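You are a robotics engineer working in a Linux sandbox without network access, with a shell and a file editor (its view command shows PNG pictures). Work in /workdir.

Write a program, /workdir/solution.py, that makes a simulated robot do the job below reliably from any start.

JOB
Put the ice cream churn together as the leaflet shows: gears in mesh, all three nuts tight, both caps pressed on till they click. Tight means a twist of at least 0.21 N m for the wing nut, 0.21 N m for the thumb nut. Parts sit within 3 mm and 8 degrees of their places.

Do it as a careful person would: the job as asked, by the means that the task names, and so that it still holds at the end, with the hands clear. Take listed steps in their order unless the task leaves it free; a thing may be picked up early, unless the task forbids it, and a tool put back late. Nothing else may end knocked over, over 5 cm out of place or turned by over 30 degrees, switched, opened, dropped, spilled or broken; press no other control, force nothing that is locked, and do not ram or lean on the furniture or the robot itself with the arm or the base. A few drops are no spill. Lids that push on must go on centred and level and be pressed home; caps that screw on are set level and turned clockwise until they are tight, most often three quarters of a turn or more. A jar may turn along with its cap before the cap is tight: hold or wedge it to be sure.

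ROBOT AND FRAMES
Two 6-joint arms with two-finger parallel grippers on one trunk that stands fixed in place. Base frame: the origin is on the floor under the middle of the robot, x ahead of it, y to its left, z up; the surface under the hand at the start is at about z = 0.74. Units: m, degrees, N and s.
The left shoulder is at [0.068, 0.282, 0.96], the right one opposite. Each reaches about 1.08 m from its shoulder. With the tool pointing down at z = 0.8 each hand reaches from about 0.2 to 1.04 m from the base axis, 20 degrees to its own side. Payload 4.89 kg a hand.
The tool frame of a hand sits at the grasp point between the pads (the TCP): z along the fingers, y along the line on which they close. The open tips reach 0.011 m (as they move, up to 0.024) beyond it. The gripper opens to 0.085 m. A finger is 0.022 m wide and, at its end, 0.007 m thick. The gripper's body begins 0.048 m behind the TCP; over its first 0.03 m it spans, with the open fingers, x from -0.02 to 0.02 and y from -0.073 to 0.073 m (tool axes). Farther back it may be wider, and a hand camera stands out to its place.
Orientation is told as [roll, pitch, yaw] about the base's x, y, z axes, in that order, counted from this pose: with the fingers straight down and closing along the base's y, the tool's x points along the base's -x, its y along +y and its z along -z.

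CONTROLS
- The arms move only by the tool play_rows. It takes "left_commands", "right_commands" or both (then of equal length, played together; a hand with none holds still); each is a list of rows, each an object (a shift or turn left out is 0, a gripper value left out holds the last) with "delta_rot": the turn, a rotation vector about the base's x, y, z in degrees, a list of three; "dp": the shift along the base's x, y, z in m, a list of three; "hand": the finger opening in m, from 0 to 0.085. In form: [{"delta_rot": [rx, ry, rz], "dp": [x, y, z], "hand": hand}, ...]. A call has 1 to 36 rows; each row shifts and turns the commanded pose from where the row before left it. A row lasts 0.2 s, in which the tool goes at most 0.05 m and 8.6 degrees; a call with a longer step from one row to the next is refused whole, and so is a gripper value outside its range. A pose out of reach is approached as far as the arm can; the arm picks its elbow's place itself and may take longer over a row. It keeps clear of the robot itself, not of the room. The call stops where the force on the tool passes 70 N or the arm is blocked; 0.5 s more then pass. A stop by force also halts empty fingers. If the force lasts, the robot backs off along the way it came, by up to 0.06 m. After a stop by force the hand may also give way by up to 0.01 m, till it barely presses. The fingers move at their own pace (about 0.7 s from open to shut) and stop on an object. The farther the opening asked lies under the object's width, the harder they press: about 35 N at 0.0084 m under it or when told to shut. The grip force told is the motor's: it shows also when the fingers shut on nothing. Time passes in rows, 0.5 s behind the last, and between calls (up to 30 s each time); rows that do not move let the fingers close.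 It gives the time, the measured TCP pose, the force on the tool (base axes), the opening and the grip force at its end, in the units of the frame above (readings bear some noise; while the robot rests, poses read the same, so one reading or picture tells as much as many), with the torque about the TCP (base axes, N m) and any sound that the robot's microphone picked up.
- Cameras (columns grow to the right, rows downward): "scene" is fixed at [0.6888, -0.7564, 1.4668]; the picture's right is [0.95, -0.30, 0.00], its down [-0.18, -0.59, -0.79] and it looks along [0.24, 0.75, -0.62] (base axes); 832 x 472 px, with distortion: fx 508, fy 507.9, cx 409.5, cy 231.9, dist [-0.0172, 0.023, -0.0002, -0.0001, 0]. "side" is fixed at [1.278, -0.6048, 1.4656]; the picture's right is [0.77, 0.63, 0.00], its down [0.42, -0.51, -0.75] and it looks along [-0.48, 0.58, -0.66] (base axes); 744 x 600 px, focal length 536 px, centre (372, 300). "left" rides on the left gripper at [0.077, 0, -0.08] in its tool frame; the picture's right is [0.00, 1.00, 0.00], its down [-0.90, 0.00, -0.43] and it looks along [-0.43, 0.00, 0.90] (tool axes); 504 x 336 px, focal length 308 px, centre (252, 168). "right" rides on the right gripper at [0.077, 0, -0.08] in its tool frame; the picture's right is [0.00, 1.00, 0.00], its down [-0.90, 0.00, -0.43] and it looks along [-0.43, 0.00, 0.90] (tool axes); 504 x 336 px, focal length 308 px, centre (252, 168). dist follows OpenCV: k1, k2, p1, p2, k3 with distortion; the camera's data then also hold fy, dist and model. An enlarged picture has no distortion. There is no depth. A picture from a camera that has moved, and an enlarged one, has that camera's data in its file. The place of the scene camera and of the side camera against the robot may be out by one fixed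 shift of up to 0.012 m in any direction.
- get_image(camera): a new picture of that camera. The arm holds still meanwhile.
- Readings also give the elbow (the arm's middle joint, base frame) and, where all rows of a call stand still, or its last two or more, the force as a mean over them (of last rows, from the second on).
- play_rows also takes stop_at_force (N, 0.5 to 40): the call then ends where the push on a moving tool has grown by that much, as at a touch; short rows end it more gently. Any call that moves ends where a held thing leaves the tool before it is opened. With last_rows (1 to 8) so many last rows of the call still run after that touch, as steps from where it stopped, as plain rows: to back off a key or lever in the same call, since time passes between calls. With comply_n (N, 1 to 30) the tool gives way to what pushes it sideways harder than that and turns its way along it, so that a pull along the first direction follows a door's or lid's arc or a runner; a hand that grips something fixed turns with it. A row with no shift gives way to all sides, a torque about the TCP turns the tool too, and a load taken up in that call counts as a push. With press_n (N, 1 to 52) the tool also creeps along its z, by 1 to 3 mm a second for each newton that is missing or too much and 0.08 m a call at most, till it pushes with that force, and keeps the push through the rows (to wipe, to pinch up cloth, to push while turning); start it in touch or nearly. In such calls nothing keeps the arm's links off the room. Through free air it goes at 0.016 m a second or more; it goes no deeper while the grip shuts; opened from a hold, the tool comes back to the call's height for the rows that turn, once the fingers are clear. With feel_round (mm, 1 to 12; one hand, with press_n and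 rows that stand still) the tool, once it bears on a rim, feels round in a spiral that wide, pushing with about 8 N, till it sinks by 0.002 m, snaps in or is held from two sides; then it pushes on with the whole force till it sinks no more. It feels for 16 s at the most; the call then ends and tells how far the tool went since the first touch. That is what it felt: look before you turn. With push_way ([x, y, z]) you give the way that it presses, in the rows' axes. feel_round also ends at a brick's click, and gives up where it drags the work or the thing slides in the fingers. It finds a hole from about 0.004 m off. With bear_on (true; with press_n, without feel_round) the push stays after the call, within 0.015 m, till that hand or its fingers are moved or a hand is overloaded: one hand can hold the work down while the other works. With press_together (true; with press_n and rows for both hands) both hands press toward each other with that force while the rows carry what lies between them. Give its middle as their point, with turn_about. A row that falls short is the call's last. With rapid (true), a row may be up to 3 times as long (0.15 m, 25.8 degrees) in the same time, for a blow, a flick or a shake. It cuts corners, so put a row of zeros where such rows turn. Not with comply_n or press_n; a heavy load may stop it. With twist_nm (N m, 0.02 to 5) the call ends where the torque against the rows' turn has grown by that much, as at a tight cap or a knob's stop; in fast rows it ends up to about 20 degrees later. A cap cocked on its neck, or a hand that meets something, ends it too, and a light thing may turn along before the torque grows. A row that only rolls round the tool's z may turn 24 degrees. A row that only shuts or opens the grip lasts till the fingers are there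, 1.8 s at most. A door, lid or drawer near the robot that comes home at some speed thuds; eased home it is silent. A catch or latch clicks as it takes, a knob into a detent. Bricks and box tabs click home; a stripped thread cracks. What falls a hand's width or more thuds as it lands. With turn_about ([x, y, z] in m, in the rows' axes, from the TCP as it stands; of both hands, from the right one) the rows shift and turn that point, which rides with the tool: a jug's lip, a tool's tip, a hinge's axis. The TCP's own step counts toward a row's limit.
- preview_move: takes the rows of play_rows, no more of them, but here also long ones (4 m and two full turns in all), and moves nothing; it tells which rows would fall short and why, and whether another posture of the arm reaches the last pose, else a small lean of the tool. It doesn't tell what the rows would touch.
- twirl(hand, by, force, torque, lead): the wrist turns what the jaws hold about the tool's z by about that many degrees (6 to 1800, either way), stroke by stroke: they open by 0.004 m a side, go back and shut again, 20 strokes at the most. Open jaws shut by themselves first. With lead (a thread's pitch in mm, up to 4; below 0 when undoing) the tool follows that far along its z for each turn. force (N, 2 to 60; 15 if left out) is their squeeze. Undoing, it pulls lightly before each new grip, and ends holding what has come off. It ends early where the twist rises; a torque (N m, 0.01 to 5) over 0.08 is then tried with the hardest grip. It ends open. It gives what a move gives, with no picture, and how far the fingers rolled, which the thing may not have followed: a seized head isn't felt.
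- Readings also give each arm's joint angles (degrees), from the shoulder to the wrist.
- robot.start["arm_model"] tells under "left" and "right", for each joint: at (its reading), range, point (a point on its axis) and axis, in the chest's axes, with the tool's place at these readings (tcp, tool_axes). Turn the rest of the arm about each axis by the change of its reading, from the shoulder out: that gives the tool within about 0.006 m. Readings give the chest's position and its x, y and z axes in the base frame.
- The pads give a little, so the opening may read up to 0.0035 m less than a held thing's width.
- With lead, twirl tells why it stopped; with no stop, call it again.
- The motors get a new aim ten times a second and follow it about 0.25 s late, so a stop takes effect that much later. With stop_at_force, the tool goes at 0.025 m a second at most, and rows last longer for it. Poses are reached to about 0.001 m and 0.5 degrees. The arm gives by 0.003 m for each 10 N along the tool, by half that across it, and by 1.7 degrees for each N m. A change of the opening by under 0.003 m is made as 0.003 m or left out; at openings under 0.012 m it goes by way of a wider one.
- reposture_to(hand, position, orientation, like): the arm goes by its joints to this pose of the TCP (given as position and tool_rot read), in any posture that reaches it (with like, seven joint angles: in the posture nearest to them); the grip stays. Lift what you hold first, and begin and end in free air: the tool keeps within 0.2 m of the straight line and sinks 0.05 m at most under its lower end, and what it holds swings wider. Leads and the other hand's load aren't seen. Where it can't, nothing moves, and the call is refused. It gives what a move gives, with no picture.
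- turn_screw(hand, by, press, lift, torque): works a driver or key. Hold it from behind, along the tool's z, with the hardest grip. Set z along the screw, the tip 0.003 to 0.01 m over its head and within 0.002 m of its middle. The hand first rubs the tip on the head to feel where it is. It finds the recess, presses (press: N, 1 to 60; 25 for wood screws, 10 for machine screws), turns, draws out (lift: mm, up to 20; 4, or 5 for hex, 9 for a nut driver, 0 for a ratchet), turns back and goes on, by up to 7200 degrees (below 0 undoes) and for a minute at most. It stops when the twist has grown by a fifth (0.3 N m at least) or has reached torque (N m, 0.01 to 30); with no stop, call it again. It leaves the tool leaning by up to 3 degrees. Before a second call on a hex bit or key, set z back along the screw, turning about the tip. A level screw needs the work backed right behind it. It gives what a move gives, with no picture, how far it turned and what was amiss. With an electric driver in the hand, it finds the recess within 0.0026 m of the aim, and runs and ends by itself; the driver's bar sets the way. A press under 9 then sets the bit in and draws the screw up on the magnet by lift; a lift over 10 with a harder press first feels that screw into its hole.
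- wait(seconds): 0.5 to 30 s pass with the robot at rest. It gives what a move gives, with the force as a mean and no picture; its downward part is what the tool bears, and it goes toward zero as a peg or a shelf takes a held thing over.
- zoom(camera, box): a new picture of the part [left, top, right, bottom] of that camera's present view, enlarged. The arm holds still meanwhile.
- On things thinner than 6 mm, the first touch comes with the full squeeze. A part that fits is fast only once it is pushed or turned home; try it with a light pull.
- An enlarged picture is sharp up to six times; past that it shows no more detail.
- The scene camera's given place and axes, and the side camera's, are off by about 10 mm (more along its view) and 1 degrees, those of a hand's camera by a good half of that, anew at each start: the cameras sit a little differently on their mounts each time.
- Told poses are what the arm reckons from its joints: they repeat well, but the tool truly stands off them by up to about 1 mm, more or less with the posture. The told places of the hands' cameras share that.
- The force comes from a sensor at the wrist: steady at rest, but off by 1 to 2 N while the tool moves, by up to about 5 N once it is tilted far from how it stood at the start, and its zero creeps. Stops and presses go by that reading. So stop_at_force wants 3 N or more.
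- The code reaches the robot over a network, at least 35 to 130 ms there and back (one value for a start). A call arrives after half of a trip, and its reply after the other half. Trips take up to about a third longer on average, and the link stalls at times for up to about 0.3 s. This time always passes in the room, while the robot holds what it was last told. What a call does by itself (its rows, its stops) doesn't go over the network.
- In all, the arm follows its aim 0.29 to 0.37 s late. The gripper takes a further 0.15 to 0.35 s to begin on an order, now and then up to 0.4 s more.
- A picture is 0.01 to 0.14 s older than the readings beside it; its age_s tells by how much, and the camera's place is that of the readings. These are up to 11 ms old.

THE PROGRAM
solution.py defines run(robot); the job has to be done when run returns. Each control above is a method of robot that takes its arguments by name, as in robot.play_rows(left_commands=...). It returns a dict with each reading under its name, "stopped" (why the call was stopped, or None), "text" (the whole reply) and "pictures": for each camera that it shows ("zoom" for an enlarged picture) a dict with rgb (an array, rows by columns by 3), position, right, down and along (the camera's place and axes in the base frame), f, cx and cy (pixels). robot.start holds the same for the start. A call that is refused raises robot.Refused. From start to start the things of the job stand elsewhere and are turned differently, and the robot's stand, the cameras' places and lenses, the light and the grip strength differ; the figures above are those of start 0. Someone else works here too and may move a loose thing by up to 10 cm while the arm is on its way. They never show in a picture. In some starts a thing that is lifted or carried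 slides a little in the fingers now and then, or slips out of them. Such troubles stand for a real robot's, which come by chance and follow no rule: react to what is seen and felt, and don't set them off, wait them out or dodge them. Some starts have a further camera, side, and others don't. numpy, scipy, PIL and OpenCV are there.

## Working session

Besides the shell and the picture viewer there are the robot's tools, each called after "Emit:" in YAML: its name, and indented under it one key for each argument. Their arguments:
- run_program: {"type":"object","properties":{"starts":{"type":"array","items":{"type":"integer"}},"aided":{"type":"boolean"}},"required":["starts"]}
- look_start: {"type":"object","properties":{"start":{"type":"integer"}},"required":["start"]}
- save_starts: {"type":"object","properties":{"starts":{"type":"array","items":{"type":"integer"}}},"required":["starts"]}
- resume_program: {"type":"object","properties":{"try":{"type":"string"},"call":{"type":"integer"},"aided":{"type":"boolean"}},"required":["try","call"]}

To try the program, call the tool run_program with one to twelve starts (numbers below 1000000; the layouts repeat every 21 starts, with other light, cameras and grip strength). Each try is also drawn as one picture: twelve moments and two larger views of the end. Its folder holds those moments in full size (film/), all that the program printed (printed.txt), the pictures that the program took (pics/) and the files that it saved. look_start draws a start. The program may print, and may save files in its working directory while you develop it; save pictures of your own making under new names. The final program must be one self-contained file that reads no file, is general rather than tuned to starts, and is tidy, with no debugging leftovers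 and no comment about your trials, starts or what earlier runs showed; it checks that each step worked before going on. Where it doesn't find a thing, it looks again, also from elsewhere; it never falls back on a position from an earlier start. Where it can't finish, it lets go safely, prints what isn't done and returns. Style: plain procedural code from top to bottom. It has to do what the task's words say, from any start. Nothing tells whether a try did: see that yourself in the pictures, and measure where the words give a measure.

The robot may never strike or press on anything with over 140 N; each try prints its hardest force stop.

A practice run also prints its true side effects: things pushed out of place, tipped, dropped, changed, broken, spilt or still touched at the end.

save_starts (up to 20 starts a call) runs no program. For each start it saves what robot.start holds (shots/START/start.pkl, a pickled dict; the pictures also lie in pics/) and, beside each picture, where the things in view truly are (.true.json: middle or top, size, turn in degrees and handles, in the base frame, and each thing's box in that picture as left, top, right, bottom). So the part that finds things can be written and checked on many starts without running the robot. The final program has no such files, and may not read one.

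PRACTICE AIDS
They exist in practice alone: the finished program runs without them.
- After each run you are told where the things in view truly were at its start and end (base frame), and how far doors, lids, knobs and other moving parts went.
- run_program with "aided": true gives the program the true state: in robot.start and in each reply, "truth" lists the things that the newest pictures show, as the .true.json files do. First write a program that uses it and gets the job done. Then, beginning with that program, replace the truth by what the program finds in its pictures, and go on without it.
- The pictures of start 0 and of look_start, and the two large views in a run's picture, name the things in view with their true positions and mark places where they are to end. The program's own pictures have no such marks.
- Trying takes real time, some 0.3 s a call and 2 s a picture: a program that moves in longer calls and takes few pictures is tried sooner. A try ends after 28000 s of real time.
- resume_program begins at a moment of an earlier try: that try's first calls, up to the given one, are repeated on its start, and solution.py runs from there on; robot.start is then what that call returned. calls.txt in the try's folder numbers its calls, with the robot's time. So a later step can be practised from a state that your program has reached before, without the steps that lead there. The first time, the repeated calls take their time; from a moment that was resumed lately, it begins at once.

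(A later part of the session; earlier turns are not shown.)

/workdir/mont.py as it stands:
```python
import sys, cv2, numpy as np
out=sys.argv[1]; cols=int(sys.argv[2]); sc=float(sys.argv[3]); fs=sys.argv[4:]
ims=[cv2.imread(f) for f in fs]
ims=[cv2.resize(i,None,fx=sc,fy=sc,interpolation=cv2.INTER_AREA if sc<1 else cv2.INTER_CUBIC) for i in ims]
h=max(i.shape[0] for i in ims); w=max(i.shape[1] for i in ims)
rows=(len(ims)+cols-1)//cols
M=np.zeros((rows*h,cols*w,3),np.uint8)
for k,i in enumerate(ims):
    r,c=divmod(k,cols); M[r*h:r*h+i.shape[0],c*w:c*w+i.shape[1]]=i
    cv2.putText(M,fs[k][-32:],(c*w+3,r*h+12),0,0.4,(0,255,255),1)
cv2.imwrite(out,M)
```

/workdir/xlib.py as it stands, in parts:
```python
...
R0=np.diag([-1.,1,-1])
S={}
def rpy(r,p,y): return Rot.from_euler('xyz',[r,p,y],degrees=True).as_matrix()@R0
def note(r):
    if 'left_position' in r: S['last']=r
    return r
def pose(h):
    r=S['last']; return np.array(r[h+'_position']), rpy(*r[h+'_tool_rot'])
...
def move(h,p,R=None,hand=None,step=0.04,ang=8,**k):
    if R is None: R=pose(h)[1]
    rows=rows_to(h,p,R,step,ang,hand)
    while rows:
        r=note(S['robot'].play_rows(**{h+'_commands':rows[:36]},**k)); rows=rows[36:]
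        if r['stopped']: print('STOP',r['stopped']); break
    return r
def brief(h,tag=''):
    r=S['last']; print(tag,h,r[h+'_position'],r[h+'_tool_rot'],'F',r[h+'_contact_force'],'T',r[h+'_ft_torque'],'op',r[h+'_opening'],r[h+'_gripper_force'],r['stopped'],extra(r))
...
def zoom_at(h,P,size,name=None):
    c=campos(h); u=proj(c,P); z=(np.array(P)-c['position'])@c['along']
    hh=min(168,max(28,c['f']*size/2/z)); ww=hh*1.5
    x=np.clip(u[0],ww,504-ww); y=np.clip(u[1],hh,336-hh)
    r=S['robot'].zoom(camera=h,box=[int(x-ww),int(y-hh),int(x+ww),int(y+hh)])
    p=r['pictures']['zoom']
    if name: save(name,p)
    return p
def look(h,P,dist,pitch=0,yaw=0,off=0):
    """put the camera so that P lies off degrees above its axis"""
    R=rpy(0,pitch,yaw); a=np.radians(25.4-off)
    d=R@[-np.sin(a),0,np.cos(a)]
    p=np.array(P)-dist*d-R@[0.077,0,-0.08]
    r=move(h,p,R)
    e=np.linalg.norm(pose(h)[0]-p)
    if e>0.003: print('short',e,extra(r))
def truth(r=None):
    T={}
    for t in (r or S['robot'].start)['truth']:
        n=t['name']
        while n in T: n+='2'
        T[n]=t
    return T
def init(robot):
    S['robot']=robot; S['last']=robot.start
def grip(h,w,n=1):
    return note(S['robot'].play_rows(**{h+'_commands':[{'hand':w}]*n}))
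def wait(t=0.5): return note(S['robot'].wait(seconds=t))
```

Emit:
run_program:
  starts: [0]
  aided: true

```text
start 0: the program ran to its end; ended at 29 s after 17 calls; force stops 0; side effects: none; picture: runs/005_start0/film.png
truly, at the start (base frame, m): churn tub middle [0.899, 0.031, 0.826], turned -92.0 degrees; cream can middle [0.916, 0.267, 0.799], turned -94.0 degrees; dasher middle [0.944, 0.412, 0.84], turned -102.0 degrees; scraper slat middle [0.891, 0.449, 0.793], turned -102.0 degrees; scraper slat middle [0.881, 0.4, 0.793], turned -102.0 degrees; can lid middle [0.751, 0.243, 0.752], turned -78.0 degrees; gear frame middle [0.72, 0.021, 0.761], turned -92.0 degrees; large gear middle [0.938, -0.15, 0.749], turned -91.0 degrees; small gear middle [0.973, -0.256, 0.768], turned -89.0 degrees; crank arm middle [0.857, -0.249, 0.768], turned -84.0 degrees; crank grip middle [0.92, -0.323, 0.758], turned -104.0 degrees; wing nut middle [0.781, 0.344, 0.75], turned -104.0 degrees; wing nut middle [0.791, 0.452, 0.75], turned -74.0 degrees; shaft cap middle [0.909, -0.272, 0.747], turned -94.0 degrees; thumb nut middle [0.726, -0.157, 0.748], turned -100.0 degrees; grip cap middle [0.799, -0.312, 0.747], turned -125.0 degrees
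truly, at the end (base frame, m): churn tub middle [0.831, 0.033, 0.826], turned -91.0 degrees; cream can middle [0.916, 0.267, 0.799], turned -94.0 degrees; dasher middle [0.944, 0.412, 0.84], turned -102.0 degrees; scraper slat middle [0.891, 0.449, 0.793], turned -102.0 degrees; scraper slat middle [0.881, 0.4, 0.793], turned -102.0 degrees; can lid middle [0.751, 0.243, 0.752], turned -78.0 degrees; gear frame middle [0.72, 0.021, 0.761], turned -92.0 degrees; large gear middle [0.938, -0.15, 0.749], turned -91.0 degrees; small gear middle [0.973, -0.256, 0.768], turned -89.0 degrees; crank arm middle [0.857, -0.249, 0.768], turned -84.0 degrees; crank grip middle [0.92, -0.323, 0.758], turned -104.0 degrees; wing nut middle [0.781, 0.344, 0.75], turned -104.0 degrees; wing nut middle [0.791, 0.452, 0.75], turned -74.0 degrees; shaft cap middle [0.909, -0.272, 0.747], turned -94.0 degrees; thumb nut middle [0.726, -0.157, 0.748], turned -100.0 degrees; grip cap middle [0.799, -0.312, 0.747], turned -125.0 degrees
 left [0.8098, 0.0315, 0.9655] [-0.1, 0.1, -89.7] F [0.1, -0.2, -0.6] T [0.01, -0.01, 0.0] op 0.0403 0.1 None []
 left [0.8095, 0.03, 0.8635] [-0.1, 0.1, -90.2] F [-0.1, -0.7, 0.6] T [0.1, -0.01, 0.0] op 0.0403 0.0 None []
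grip left [0.8093, 0.0296, 0.8643] [1.6, 0.1, -90.2] F [-0.9, 0.0, 1.0] T [0.09, -0.96, 0.1] op 0.0127 34.6 None []
lift left [0.8102, 0.0311, 0.8688] [0.3, -0.1, -90.4] F [1.2, -0.2, -0.4] T [0.01, -0.94, -0.02] op 0.0127 34.2 None []
lift left [0.8105, 0.031, 0.8739] [-0.1, -0.2, -90.1] F [3.1, -0.6, -2.2] T [-0.1, -0.97, -0.09] op 0.0117 35.1 None []
down left [0.8086, 0.0301, 0.8693] [0.3, 0.0, -89.8] F [-6.2, -1.6, 6.7] T [0.12, -1.16, -0.13] op 0.0125 34.9 None []
drag left [0.7814, 0.0328, 0.8636] [-0.1, 0.2, -89.9] F [3.4, -0.2, 2.5] T [0.14, -1.08, 0.01] op 0.014 33.9 None []
drag left [0.7452, 0.0314, 0.8631] [-0.1, 0.0, -89.7] F [3.1, 0.2, -0.4] T [0.08, -1.03, 0.09] op 0.014 33.8 None []
```

Emit:
save_starts:
  starts: [21,22,23,24,25,26,27,28,29,30]

```text
shots/21: start.pkl, pics/000_scene.true.json, pics/000_right.true.json, pics/000_left.true.json, pics/000_side.true.json
shots/22: start.pkl, pics/000_scene.true.json, pics/000_right.true.json, pics/000_left.true.json, pics/000_side.true.json
shots/23: start.pkl, pics/000_scene.true.json, pics/000_right.true.json, pics/000_left.true.json, pics/000_side.true.json
shots/24: start.pkl, pics/000_scene.true.json, pics/000_right.true.json, pics/000_left.true.json, pics/000_side.true.json
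shots/25: start.pkl, pics/000_scene.true.json, pics/000_right.true.json, pics/000_left.true.json, pics/000_side.true.json
shots/26: start.pkl, pics/000_scene.true.json, pics/000_right.true.json, pics/000_left.true.json, pics/000_side.true.json
shots/27: start.pkl, pics/000_scene.true.json, pics/000_right.true.json, pics/000_left.true.json, pics/000_side.true.json
shots/28: start.pkl, pics/000_scene.true.json, pics/000_right.true.json, pics/000_left.true.json, pics/000_side.true.json
shots/29: start.pkl, pics/000_scene.true.json, pics/000_right.true.json, pics/000_left.true.json, pics/000_side.true.json
shots/30: start.pkl, pics/000_scene.true.json, pics/000_right.true.json, pics/000_left.true.json, pics/000_side.true.json
```

```bash
cd /workdir && cat > summ3.py <<'E'
import pickle, json, glob, sys, numpy as np, collections, cv2
def things(i):
    th={}
    for f in sorted(glob.glob(f'shots/{i}/pics/*.true.json')):
        for t in json.load(open(f))['things']:
            th[(t['name'],tuple(t['centre']))]=t
    return list(th.values())
if __name__=='__main__':
  tiles=[]
  for i in list(range(20))+[21,22,23]:
    s=pickle.load(open(f'shots/{i}/start.pkl','rb'))
    o=[]
    for t in things(i):
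        x,y,_=t['centre']; D=np.hypot(x-.06,abs(y)-.42)
        if D>0.885 and t['name']!='churn tub': o.append(f"{t['name']} {D:.3f}")
    print(i,len(s['pictures']),o)
    if i<20:
        X,Y=np.meshgrid(np.arange(1.3,0.55,-0.003),np.arange(0.75,-0.75,-0.003),indexing='ij')
        c=s['pictures']['side' if 'side' in s['pictures'] else 'scene']
        c=s['pictures']['scene']
        d=np.stack([X,Y,X*0+.74],-1)-c['position']; z=d@c['along']
        im=cv2.remap(c['rgb'][:,:,::-1].copy(),(c['cx']+c['f']*(d@c['right'])/z).astype('f4'),(c['cy']+c['f']*(d@c['down'])/z).astype('f4'),1)
        for x in (0.6,0.8,1.0): cv2.line(im,(0,int((1.3-x)/.003)),(20,int((1.3-x)/.003)),(0,0,255)); cv2.line(im,(470,int((1.3-x)/.003)),(500,int((1.3-x)/.003)),(0,0,255))
        cv2.line(im,(0,233),(500,233),(0,0,255))
        cv2.putText(im,str(i),(3,15),0,.5,(0,255,255)); tiles.append(im)
  cv2.imwrite('v/a.png',np.vstack([np.hstack(tiles[k*4:k*4+4]) for k in range(5)]))
E
python3 summ3.py
cat > exp.py <<'E'
def run(robot):
    init(robot)
    h='left'
    move(h,[0.72,0.1,1.05],R0); wait(); brief(h)
    p0,Rs=pose(h); cum=np.zeros(3)
    def go(d,n,**k):
        nonlocal cum
        d=np.array(d); cum=cum+d
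        r=note(robot.play_rows(left_commands=[{'dp':(d/n).tolist()}]*n,**k))
        a=(pose(h)[0]-p0-cum)*1e3; t=r['t']; rot=r['left_tool_rot']; f=r['left_contact_force']
        wait(1); b=(pose(h)[0]-p0-cum)*1e3
        print(d,n,k,a.round(1),b.round(1),rot,S['last']['left_tool_rot'],f,S['last']['left_contact_force'],t)
    go([0,0,-0.08],2); go([0,0,0.08],2); go([0,0,-0.08],8); go([0,0,0.08],8)
    go([0.05,0,0],2);go([-0.05,0,0],2); go([0,0.05,0],2); go([0,-0.05,0],2)
    for i in range(5): go([0.0003,0,0],1)
    for i in range(5): go([-0.0003,0,0],1)
    for i in range(4): go([0,0.0005,0],1)
    for i in range(4): go([0,-0.0005,0],1)
    for i in range(3): go([0,0,0],2)
    for i in range(4): go([0,0,-0.01],4,stop_at_force=5)
    for i in range(4): go([0,0,0.01],4)
E
cat xlib.py exp.py > solution.py
```

```text
0 4 ['large gear 0.919', 'small gear 0.928']
1 4 ['dasher 0.893', 'large gear 0.933', 'small gear 0.896']
2 4 ['cream can 0.910', 'dasher 0.906', 'large gear 0.915', 'small gear 0.904']
3 4 ['cream can 1.013', 'dasher 0.946', 'scraper slat 0.887', 'scraper slat 0.885', 'large gear 0.927', 'small gear 0.914']
4 4 ['cream can 0.943', 'dasher 0.885', 'large gear 0.908']
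5 4 ['cream can 0.907', 'dasher 0.886', 'large gear 0.918', 'small gear 0.891']
6 4 ['cream can 0.900', 'dasher 0.903', 'large gear 0.929']
7 4 ['cream can 0.985', 'dasher 0.903', 'large gear 0.921']
8 4 ['large gear 0.915', 'small gear 0.922', 'crank grip 0.903']
9 4 ['cream can 0.908', 'dasher 0.945', 'scraper slat 0.888', 'large gear 0.913', 'small gear 0.908']
10 4 ['cream can 0.894', 'large gear 0.912', 'small gear 0.910']
11 4 ['cream can 0.886', 'large gear 0.918', 'small gear 0.932']
12 4 ['cream can 0.944', 'dasher 0.929', 'scraper slat 0.887', 'large gear 0.914', 'small gear 0.902', 'crank grip 0.893']
13 4 ['cream can 0.934', 'large gear 0.905', 'small gear 0.907']
14 4 ['dasher 0.894', 'large gear 1.057', 'small gear 0.886', 'crank grip 0.886']
15 4 ['cream can 0.961', 'large gear 0.916', 'small gear 0.912']
16 4 ['cream can 0.918', 'dasher 0.910', 'large gear 0.918', 'small gear 0.914']
17 4 ['cream can 0.910', 'large gear 0.959', 'small gear 0.910']
18 4 ['cream can 0.911', 'large gear 0.928', 'small gear 0.892']
19 4 ['cream can 0.934', 'dasher 0.903']
21 4 ['large gear 0.919', 'small gear 0.928']
22 4 ['dasher 0.893', 'large gear 0.933', 'small gear 0.896']
23 4 ['cream can 0.910', 'dasher 0.906', 'large gear 0.915', 'small gear 0.904']
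```

View /workdir/v/a.png

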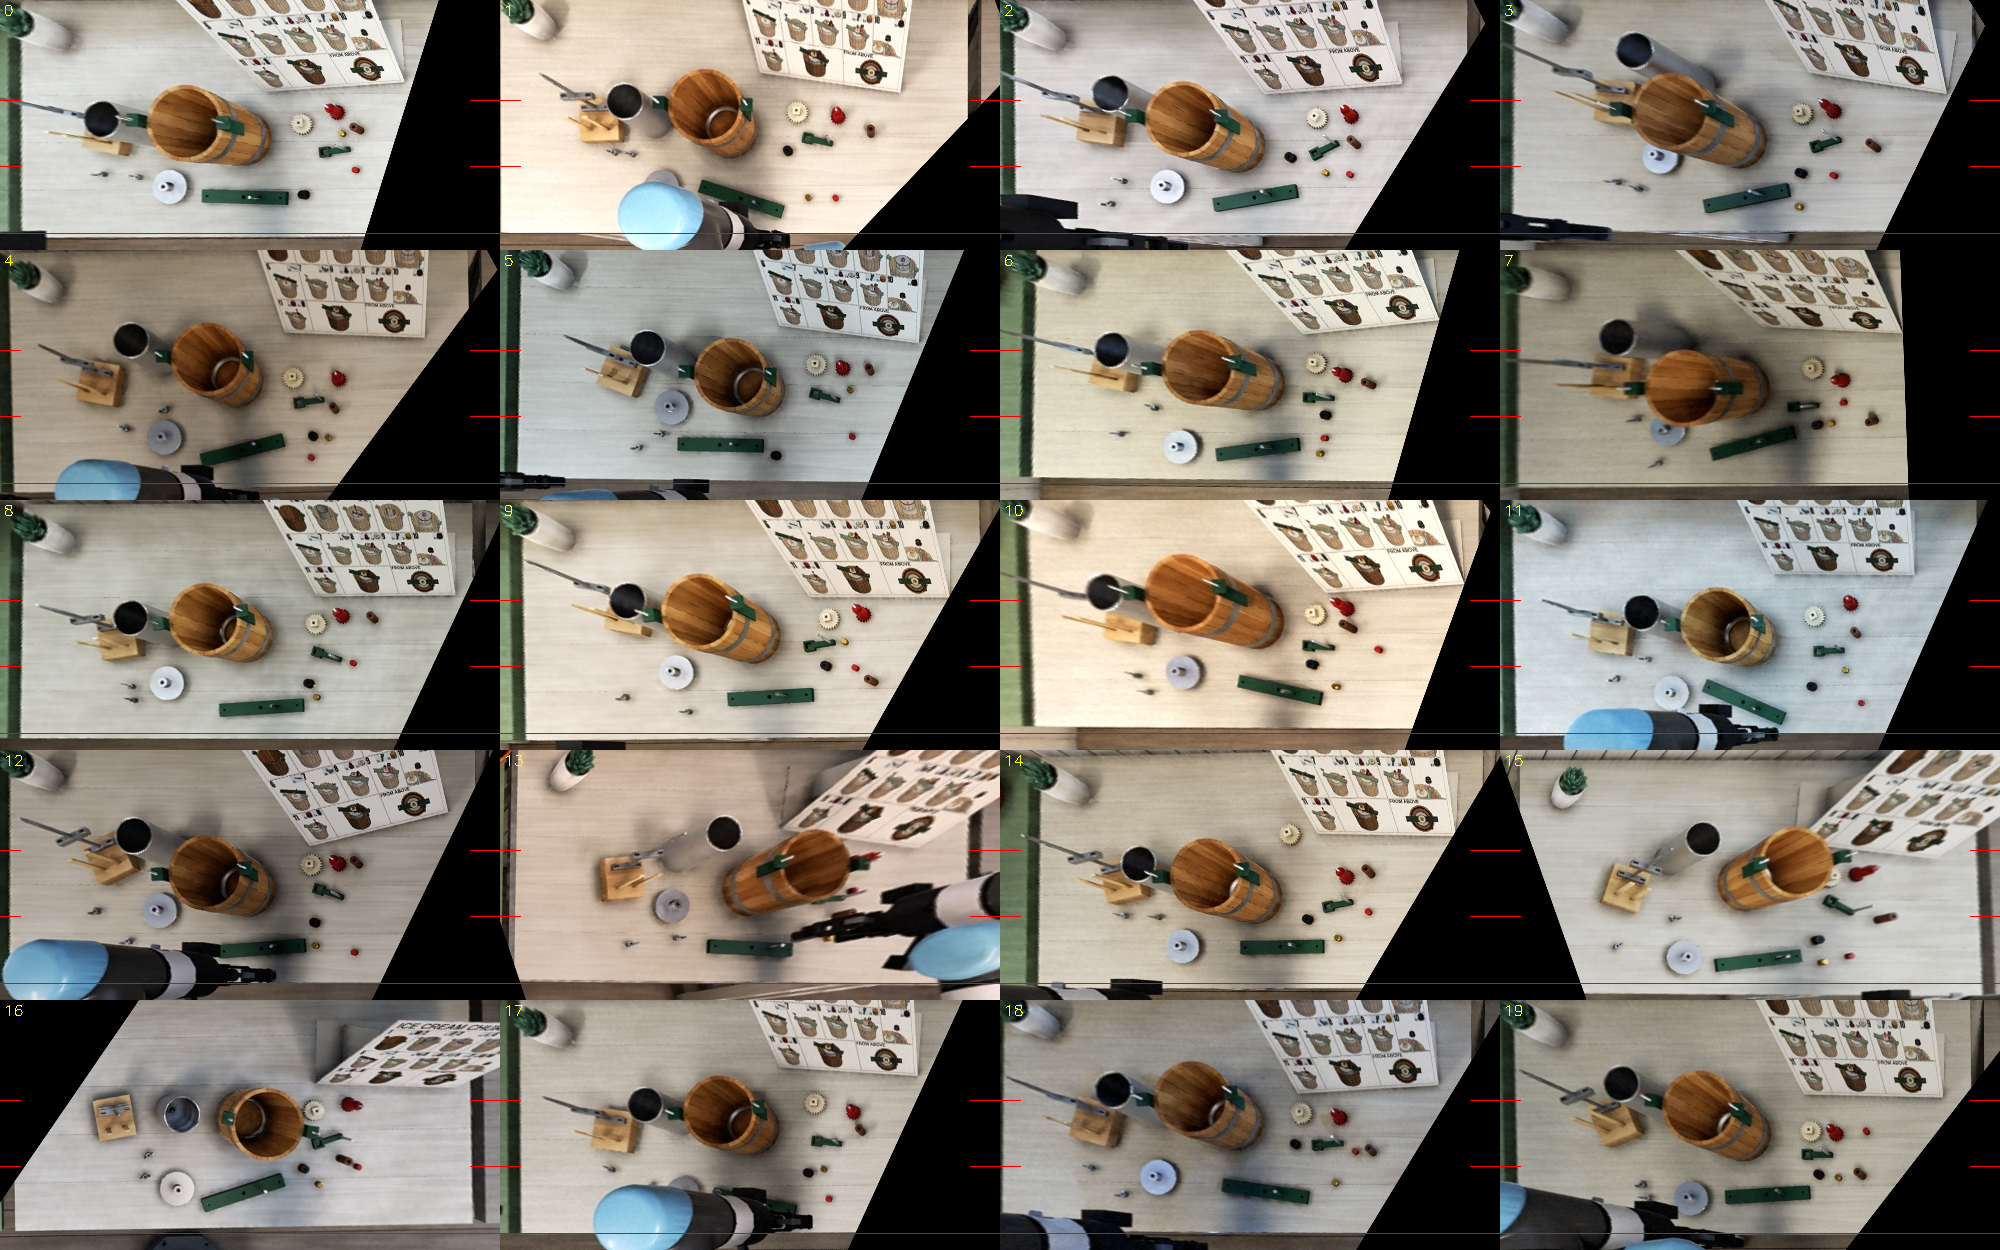

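Emit:
run_program:
  starts: [0]

```text
start 0: the program ran to its end; ended at 106 s after 76 calls; force stops 0; side effects: none; picture: runs/007_start0/film.png
truly, at the start (base frame, m): churn tub middle [0.899, 0.031, 0.826], turned -92.0 degrees; cream can middle [0.916, 0.267, 0.799], turned -94.0 degrees; dasher middle [0.944, 0.412, 0.84], turned -102.0 degrees; scraper slat middle [0.891, 0.449, 0.793], turned -102.0 degrees; scraper slat middle [0.881, 0.4, 0.793], turned -102.0 degrees; can lid middle [0.751, 0.243, 0.752], turned -78.0 degrees; gear frame middle [0.72, 0.021, 0.761], turned -92.0 degrees; large gear middle [0.938, -0.15, 0.749], turned -91.0 degrees; small gear middle [0.973, -0.256, 0.768], turned -89.0 degrees; crank arm middle [0.857, -0.249, 0.768], turned -84.0 degrees; crank grip middle [0.92, -0.323, 0.758], turned -104.0 degrees; wing nut middle [0.781, 0.344, 0.75], turned -104.0 degrees; wing nut middle [0.791, 0.452, 0.75], turned -74.0 degrees; shaft cap middle [0.909, -0.272, 0.747], turned -94.0 degrees; thumb nut middle [0.726, -0.157, 0.748], turned -100.0 degrees; grip cap middle [0.799, -0.312, 0.747], turned -125.0 degrees
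truly, at the end (base frame, m): churn tub middle [0.899, 0.031, 0.826], turned -92.0 degrees; cream can middle [0.916, 0.267, 0.799], turned -94.0 degrees; dasher middle [0.944, 0.412, 0.84], turned -102.0 degrees; scraper slat middle [0.891, 0.449, 0.793], turned -102.0 degrees; scraper slat middle [0.881, 0.4, 0.793], turned -102.0 degrees; can lid middle [0.751, 0.243, 0.752], turned -78.0 degrees; gear frame middle [0.72, 0.021, 0.761], turned -92.0 degrees; large gear middle [0.938, -0.15, 0.749], turned -91.0 degrees; small gear middle [0.973, -0.256, 0.768], turned -89.0 degrees; crank arm middle [0.857, -0.249, 0.768], turned -84.0 degrees; crank grip middle [0.92, -0.323, 0.758], turned -104.0 degrees; wing nut middle [0.781, 0.344, 0.75], turned -104.0 degrees; wing nut middle [0.791, 0.452, 0.75], turned -74.0 degrees; shaft cap middle [0.909, -0.272, 0.747], turned -94.0 degrees; thumb nut middle [0.726, -0.157, 0.748], turned -100.0 degrees; grip cap middle [0.799, -0.312, 0.747], turned -125.0 degrees
, 0.2] [0.0, 0.0, 0.2] [0.2, 0.2, 0.1] [0.4, 0.2, 0.0] 51.0
[0.     0.0005 0.    ] 1 {} [ 0.6 -0.1  0. ] [ 0.6 -0.1  0. ] [0.0, 0.0, 0.2] [0.0, 0.0, 0.2] [0.2, 0.1, 0.0] [0.4, 0.2, 0.2] 53.5
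[0.     0.0005 0.    ] 1 {} [0.8 0.3 0.1] [0.8 0.3 0.1] [0.0, 0.0, 0.2] [0.0, 0.0, 0.2] [0.2, 0.2, 0.4] [0.1, -0.1, 0.4] 56.0
[0.     0.0005 0.    ] 1 {} [ 0.8 -0.2  0.1] [ 0.8 -0.2  0.1] [0.0, 0.0, 0.2] [0.0, 0.0, 0.2] [0.1, 0.1, 0.4] [-0.1, -0.1, 0.5] 58.5
[0.     0.0005 0.    ] 1 {} [0.1 0.5 0.2] [0.1 0.4 0.1] [0.0, 0.0, 0.2] [0.0, 0.0, 0.2] [0.1, -0.5, 0.3] [0.1, -0.4, 0.4] 61.0
[ 0.     -0.0005  0.    ] 1 {} [0.1 0.9 0.1] [0.1 0.9 0.1] [0.0, 0.0, 0.2] [0.0, 0.0, 0.2] [0.0, -0.5, 0.5] [0.1, -0.3, 0.5] 63.6
[ 0.     -0.0005  0.    ] 1 {} [0.8 0.2 0. ] [0.8 0.3 0.1] [0.0, 0.0, 0.2] [0.0, 0.0, 0.2] [0.2, -0.3, 0.3] [0.1, -0.4, 0.4] 66.1
[ 0.     -0.0005  0.    ] 1 {} [0.8 0.8 0.1] [0.8 0.8 0.1] [0.0, 0.0, 0.2] [0.0, 0.0, 0.2] [0.1, -0.5, 0.3] [0.3, -0.7, 0.2] 68.6
[ 0.     -0.0005  0.    ] 1 {} [0.4 0.5 0. ] [0.4 0.5 0.1] [0.0, 0.0, 0.2] [0.0, 0.0, 0.2] [0.3, -0.1, 0.6] [0.3, 0.0, 0.5] 71.1
[0 0 0] 2 {} [0.4 0.5 0. ] [0.4 0.5 0.1] [0.0, 0.0, 0.2] [0.0, 0.0, 0.2] [0.3, -0.4, 0.6] [-0.1, -0.6, 0.7] 73.8
[0 0 0] 2 {} [0.4 0.5 0. ] [0.4 0.5 0.1] [0.0, 0.0, 0.2] [0.0, 0.0, 0.2] [0.1, -0.3, 0.5] [-0.1, -0.3, 0.7] 76.5
[0 0 0] 2 {} [0.4 0.5 0.1] [0.4 0.5 0.1] [0.0, 0.0, 0.2] [0.0, 0.0, 0.2] [0.1, -0.5, 0.8] [0.3, -0.2, 0.8] 79.2
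[ 0.    0.   -0.01] 4 {'stop_at_force': 5} [0.6 0.2 0.3] [0.6 0.1 0.5] [0.0, 0.0, 0.2] [0.0, 0.0, 0.2] [0.3, -0.4, 0.1] [0.3, -0.2, 0.0] 82.4
[ 0.    0.   -0.01] 4 {'stop_at_force': 5} [0.5 0.2 0.5] [0.5 0.2 0.3] [0.0, 0.0, 0.2] [0.0, 0.0, 0.2] [0.0, -0.3, 0.4] [0.0, 0.0, 0.5] 85.5
[ 0.    0.   -0.01] 4 {'stop_at_force': 5} [0.5 0.2 0.6] [0.4 0.2 0.7] [0.0, 0.0, 0.2] [0.0, 0.0, 0.2] [0.4, -0.1, 0.4] [-0.1, -0.1, 0.5] 88.6
[ 0.    0.   -0.01] 4 {'stop_at_force': 5} [0.2 0.3 0.4] [0.3 0.3 0.5] [0.0, 0.0, 0.2] [0.0, 0.0, 0.2] [-0.2, -0.7, 0.4] [-0.1, -0.4, 0.5] 91.8
[0.   0.   0.01] 4 {} [0.6 0.1 0.5] [0.6 0.1 0.8] [0.0, 0.0, 0.2] [0.0, 0.0, 0.2] [-0.3, 0.0, 0.0] [0.0, -0.2, 0.2] 95.0
[0.   0.   0.01] 4 {} [0.6 0.3 0.2] [0.6 0.3 0.1] [0.0, 0.0, 0.2] [0.0, 0.0, 0.2] [0.0, -0.5, 0.0] [0.0, -0.7, 0.0] 98.1
[0.   0.   0.01] 4 {} [0.1 0.2 0.2] [ 0.1  0.2 -0. ] [0.0, 0.0, 0.2] [0.0, 0.0, 0.2] [-0.3, -0.1, -0.3] [-0.3, 0.0, -0.5] 101.2
[0.   0.   0.01] 4 {} [0.2 0.3 0.5] [0.3 0.3 0.4] [0.0, 0.0, 0.2] [0.0, 0.0, 0.2] [-0.2, -0.4, -0.3] [-0.2, -0.4, -0.3] 104.3
```

```bash
cd /workdir
cat >> xlib.py <<'E'
DATA=[]
def keep(tag,h,p):
    r=S['last']
    DATA.append(dict(tag=tag,hand=h,pic=p,pos=r[h+'_position'],rot=r[h+'_tool_rot'],op=r[h+'_opening'],joints=r[h+'_joint angles']))
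def shot(tag,h,P=None,size=None):
    if P is None: r=note(S['robot'].get_image(camera=h)); p=r['pictures'][h]
    else: p=zoom_at(h,P,size)
    keep(tag,h,p); return p
def dump(): pickle.dump(DATA,open('data.pkl','wb'))
E
cat > exp.py <<'E'
def run(robot):
    init(robot); T=truth()
    C={k:np.array(v['centre']) for k,v in T.items()}
    f=C['gear frame'].copy(); f[2]=0.75
    for h,s in (('left',1),('right',-1)):
        for z in (0.97,):
            for yaw in (0,60,120,-60,-120):
                move(h,[f[0]-0.02,f[1],z],rpy(0,0,yaw-25*s)); wait(0.5)
                shot('frame',h,f,0.18)
        move(h,[f[0]-0.02,f[1],0.97],rpy(0,0,0))
        for (dx,dy,z,pitch) in ((-0.08,0,0.85,0),(-0.05,0.07,0.85,0),(-0.05,-0.07,0.85,0),(-0.12,0,0.92,-25),(-0.02,0,1.05,0)):
            move(h,[f[0]+dx,f[1]+dy,z],rpy(0,pitch,0)); wait(0.5)
            shot('frame',h,f,0.18)
        move(h,[0.70,0.55*s,0.95],R0)
        for w in (0.085,0.06,0.04,0.02,0.0):
            grip(h,w); wait(0.5); shot('fing',h)
            p,R=pose(h); shot('fingz',h,p+R@[0,0,0.015],0.04+w*0.5)
        grip(h,0.085)
        if h=='right': L=(('thumb nut',.05),('grip cap',.04),('crank arm',.09),('shaft cap',.04),('crank grip',.06),('small gear',.08),('large gear',.08))
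        else: L=(('can lid',.12),('wing nut',.04),('scraper slat',.16),('dasher',.2),('cream can',.16),('churn tub',.24))
        for n,sz in L:
            big=sz>0.15
            move(h,pose(h)[0]*[1,1,0]+[0,0,1.06])
            for pitch,yaw,dist,off in ((0,0,0.42 if big else 0.3,8),(-35,25,0.42 if big else 0.3,8),(-35,-25,0.42 if big else 0.3,8),(-50,0,0.5 if big else 0.33,10)):
                if n=='churn tub': yaw-=20
                look(h,C[n],dist,pitch,yaw,off); wait(0.5); shot(n,h,C[n],sz)
        move(h,[0.5,0.4*s,1.1],R0)
    dump()
E
cat xlib.py exp.py > solution.py
```

```text
(no output)
```

Emit:
run_program:
  starts: [0]
  aided: true

```text
start 0: the program ran to its end; ended at 301 s after 277 calls; force stops 0; side effects: none; picture: runs/008_start0/film.png
truly, at the start (base frame, m): churn tub middle [0.899, 0.031, 0.826], turned -92.0 degrees; cream can middle [0.916, 0.267, 0.799], turned -94.0 degrees; dasher middle [0.944, 0.412, 0.84], turned -102.0 degrees; scraper slat middle [0.891, 0.449, 0.793], turned -102.0 degrees; scraper slat middle [0.881, 0.4, 0.793], turned -102.0 degrees; can lid middle [0.751, 0.243, 0.752], turned -78.0 degrees; gear frame middle [0.72, 0.021, 0.761], turned -92.0 degrees; large gear middle [0.938, -0.15, 0.749], turned -91.0 degrees; small gear middle [0.973, -0.256, 0.768], turned -89.0 degrees; crank arm middle [0.857, -0.249, 0.768], turned -84.0 degrees; crank grip middle [0.92, -0.323, 0.758], turned -104.0 degrees; wing nut middle [0.781, 0.344, 0.75], turned -104.0 degrees; wing nut middle [0.791, 0.452, 0.75], turned -74.0 degrees; shaft cap middle [0.909, -0.272, 0.747], turned -94.0 degrees; thumb nut middle [0.726, -0.157, 0.748], turned -100.0 degrees; grip cap middle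 [0.799, -0.312, 0.747], turned -125.0 degrees
truly, at the end (base frame, m): churn tub middle [0.899, 0.031, 0.826], turned -92.0 degrees; cream can middle [0.916, 0.267, 0.799], turned -94.0 degrees; dasher middle [0.944, 0.412, 0.84], turned -102.0 degrees; scraper slat middle [0.891, 0.449, 0.793], turned -102.0 degrees; scraper slat middle [0.881, 0.4, 0.793], turned -102.0 degrees; can lid middle [0.751, 0.243, 0.752], turned -78.0 degrees; gear frame middle [0.72, 0.021, 0.761], turned -92.0 degrees; large gear middle [0.938, -0.15, 0.749], turned -91.0 degrees; small gear middle [0.973, -0.256, 0.768], turned -89.0 degrees; crank arm middle [0.857, -0.249, 0.768], turned -84.0 degrees; crank grip middle [0.92, -0.323, 0.758], turned -104.0 degrees; wing nut middle [0.781, 0.344, 0.75], turned -104.0 degrees; wing nut middle [0.791, 0.452, 0.75], turned -74.0 degrees; shaft cap middle [0.909, -0.272, 0.747], turned -94.0 degrees; thumb nut middle [0.726, -0.157, 0.748], turned -100.0 degrees; grip cap middle [0.799, -0.312, 0.747], turned -125.0 degrees
short 0.020443167211145332 ['left hand out of reach, approached as far as the arm can: row 10 (row 10: joint 3 at its end (1 is at the shoulder); short by 0.02 m and 3.0 degrees)']
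short 0.03872586173261705 ['left hand out of reach, approached as far as the arm can: row 10 (row 10: joint 3 at its end (1 is at the shoulder); short by 0.039 m and 6.0 degrees)']
short 0.21164034536602813 ['right hand out of reach, approached as far as the arm can: row 1 (row 1: joint 6 at its end (1 is at the shoulder); short by 0.011 m and 8.0 degrees)']
short 0.017970810880939825 ['right hand out of reach, approached as far as the arm can: row 7 (row 7: the arm is stretched; short by 0.018 m and 4.0 degrees)']
short 0.007718807419822329 ['right hand out of reach, approached as far as the arm can: row 7 (row 7: joint 3 at its end (1 is at the shoulder); short by 0.008 m and 2.0 degrees)']
```

```bash
cd /workdir; d=$(ls -d runs/* | tail -1); cp $d/data.pkl geo0.pkl; python3 - <<'E'
import pickle,numpy as np,cv2
from xlib import *
D=pickle.load(open('geo0.pkl','rb'))
for d in D[::4]:
    R=rpy(*d['rot']); p=d['pic']
    print(d['tag'],d['hand'],(R.T@(p['position']-d['pos'])*1e3).round(1),(R.T@p['along']).round(4),(R.T@p['right']).round(4),p['f'])
I=[d['pic']['rgb'][:,:,::-1] for d in D if d['tag']=='fingz']
I=I[:4]+I[4:5]+I[7:10]
cv2.imwrite('v/a.png',np.vstack([np.hstack(I[:4]),np.hstack(I[4:])]))
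E
```

```text
frame left [ 77.    1.  -80.8] [-4.291e-01 -3.000e-04  9.033e-01] [1.e-03 1.e+00 8.e-04] 582.3
frame left [ 76.8  -0.9 -80.9] [-4.314e-01  9.000e-04  9.022e-01] [ 6.0000e-04  1.0001e+00 -6.0000e-04] 553.3
frame left [ 76.    0.8 -81. ] [-4.281e-01  1.000e-04  9.037e-01] [2.e-04 1.e+00 0.e+00] 569.5
fing left [ 76.4   0.7 -81.2] [-4.293e-01  1.000e-04  9.031e-01] [5.e-04 1.e+00 1.e-04] 308.5
fing left [ 76.4   0.7 -81.2] [-0.4293  0.      0.9031] [5.e-04 1.e+00 1.e-04] 308.5
can lid left [ 76.6   0.7 -81.1] [-4.291e-01 -2.000e-04  9.032e-01] [6.e-04 1.e+00 4.e-04] 829.1
wing nut left [ 76.7   0.7 -81. ] [-4.297e-01  1.000e-04  9.031e-01] [1.3e-03 1.0e+00 4.0e-04] 1850.8
scraper slat left [ 76.8   0.9 -81. ] [-0.4296 -0.0011  0.903 ] [-5.0e-04  1.0e+00  1.1e-03] 873.4
dasher left [ 76.4   0.8 -80.9] [-4.284e-01  5.000e-04  9.036e-01] [ 4.e-04  1.e+00 -3.e-04] 695.6
cream can left [ 76.4   0.8 -81.4] [-0.4291  0.      0.9033] [1.3e-03 1.0e+00 6.0e-04] 878.3
churn tub left [ 76.8   1.1 -80.9] [-0.4284 -0.0013  0.9036] [1.0e-04 1.0e+00 1.5e-03] 580.1
frame right [ 75.9   1.1 -80.5] [-4.299e-01  3.000e-04  9.028e-01] [ 5.e-04  1.e+00 -2.e-04] 582.3
frame right [ 77.8  -0.7 -80.9] [-4.310e-01 -2.000e-04  9.022e-01] [1.000e-03 9.999e-01 6.000e-04] 553.3
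frame right [ 77.9  -1.1 -80.4] [-4.310e-01 -2.000e-04  9.023e-01] [1.000e-03 9.999e-01 6.000e-04] 551.3
fing right [ 77.8  -0.9 -80.7] [-4.316e-01 -8.000e-04  9.021e-01] [-5.e-04  1.e+00  6.e-04] 308.5
fing right [ 77.7  -0.9 -80.7] [-4.316e-01 -8.000e-04  9.021e-01] [-5.e-04  1.e+00  7.e-04] 308.5
thumb nut right [ 77.4  -0.8 -80.3] [-4.315e-01 -7.000e-04  9.021e-01] [-3.000e-04  9.999e-01  7.000e-04] 1850.8
grip cap right [ 76.3   1.  -80.6] [-4.286e-01  4.000e-04  9.036e-01] [ 0.001  1.    -0.   ] 1850.8
crank arm right [ 76.4   1.1 -80.5] [-4.288e-01 -4.000e-04  9.034e-01] [-4.e-04  1.e+00  3.e-04] 1114.4
shaft cap right [ 76.2   0.9 -80.5] [-4.295e-01 -2.000e-04  9.031e-01] [-0.e+00  1.e+00  3.e-04] 1850.8
crank grip right [ 76.6   0.9 -80.7] [-4.297e-01 -1.000e-04  9.030e-01] [9.e-04 1.e+00 4.e-04] 1653.9
small gear right [ 76.5   1.  -80.5] [-4.295e-01 -2.000e-04  9.030e-01] [2.e-04 1.e+00 4.e-04] 1279.5
large gear right [ 76.4   1.4 -80.4] [-4.293e-01 -5.000e-04  9.031e-01] [4.e-04 1.e+00 8.e-04] 1248.7
```

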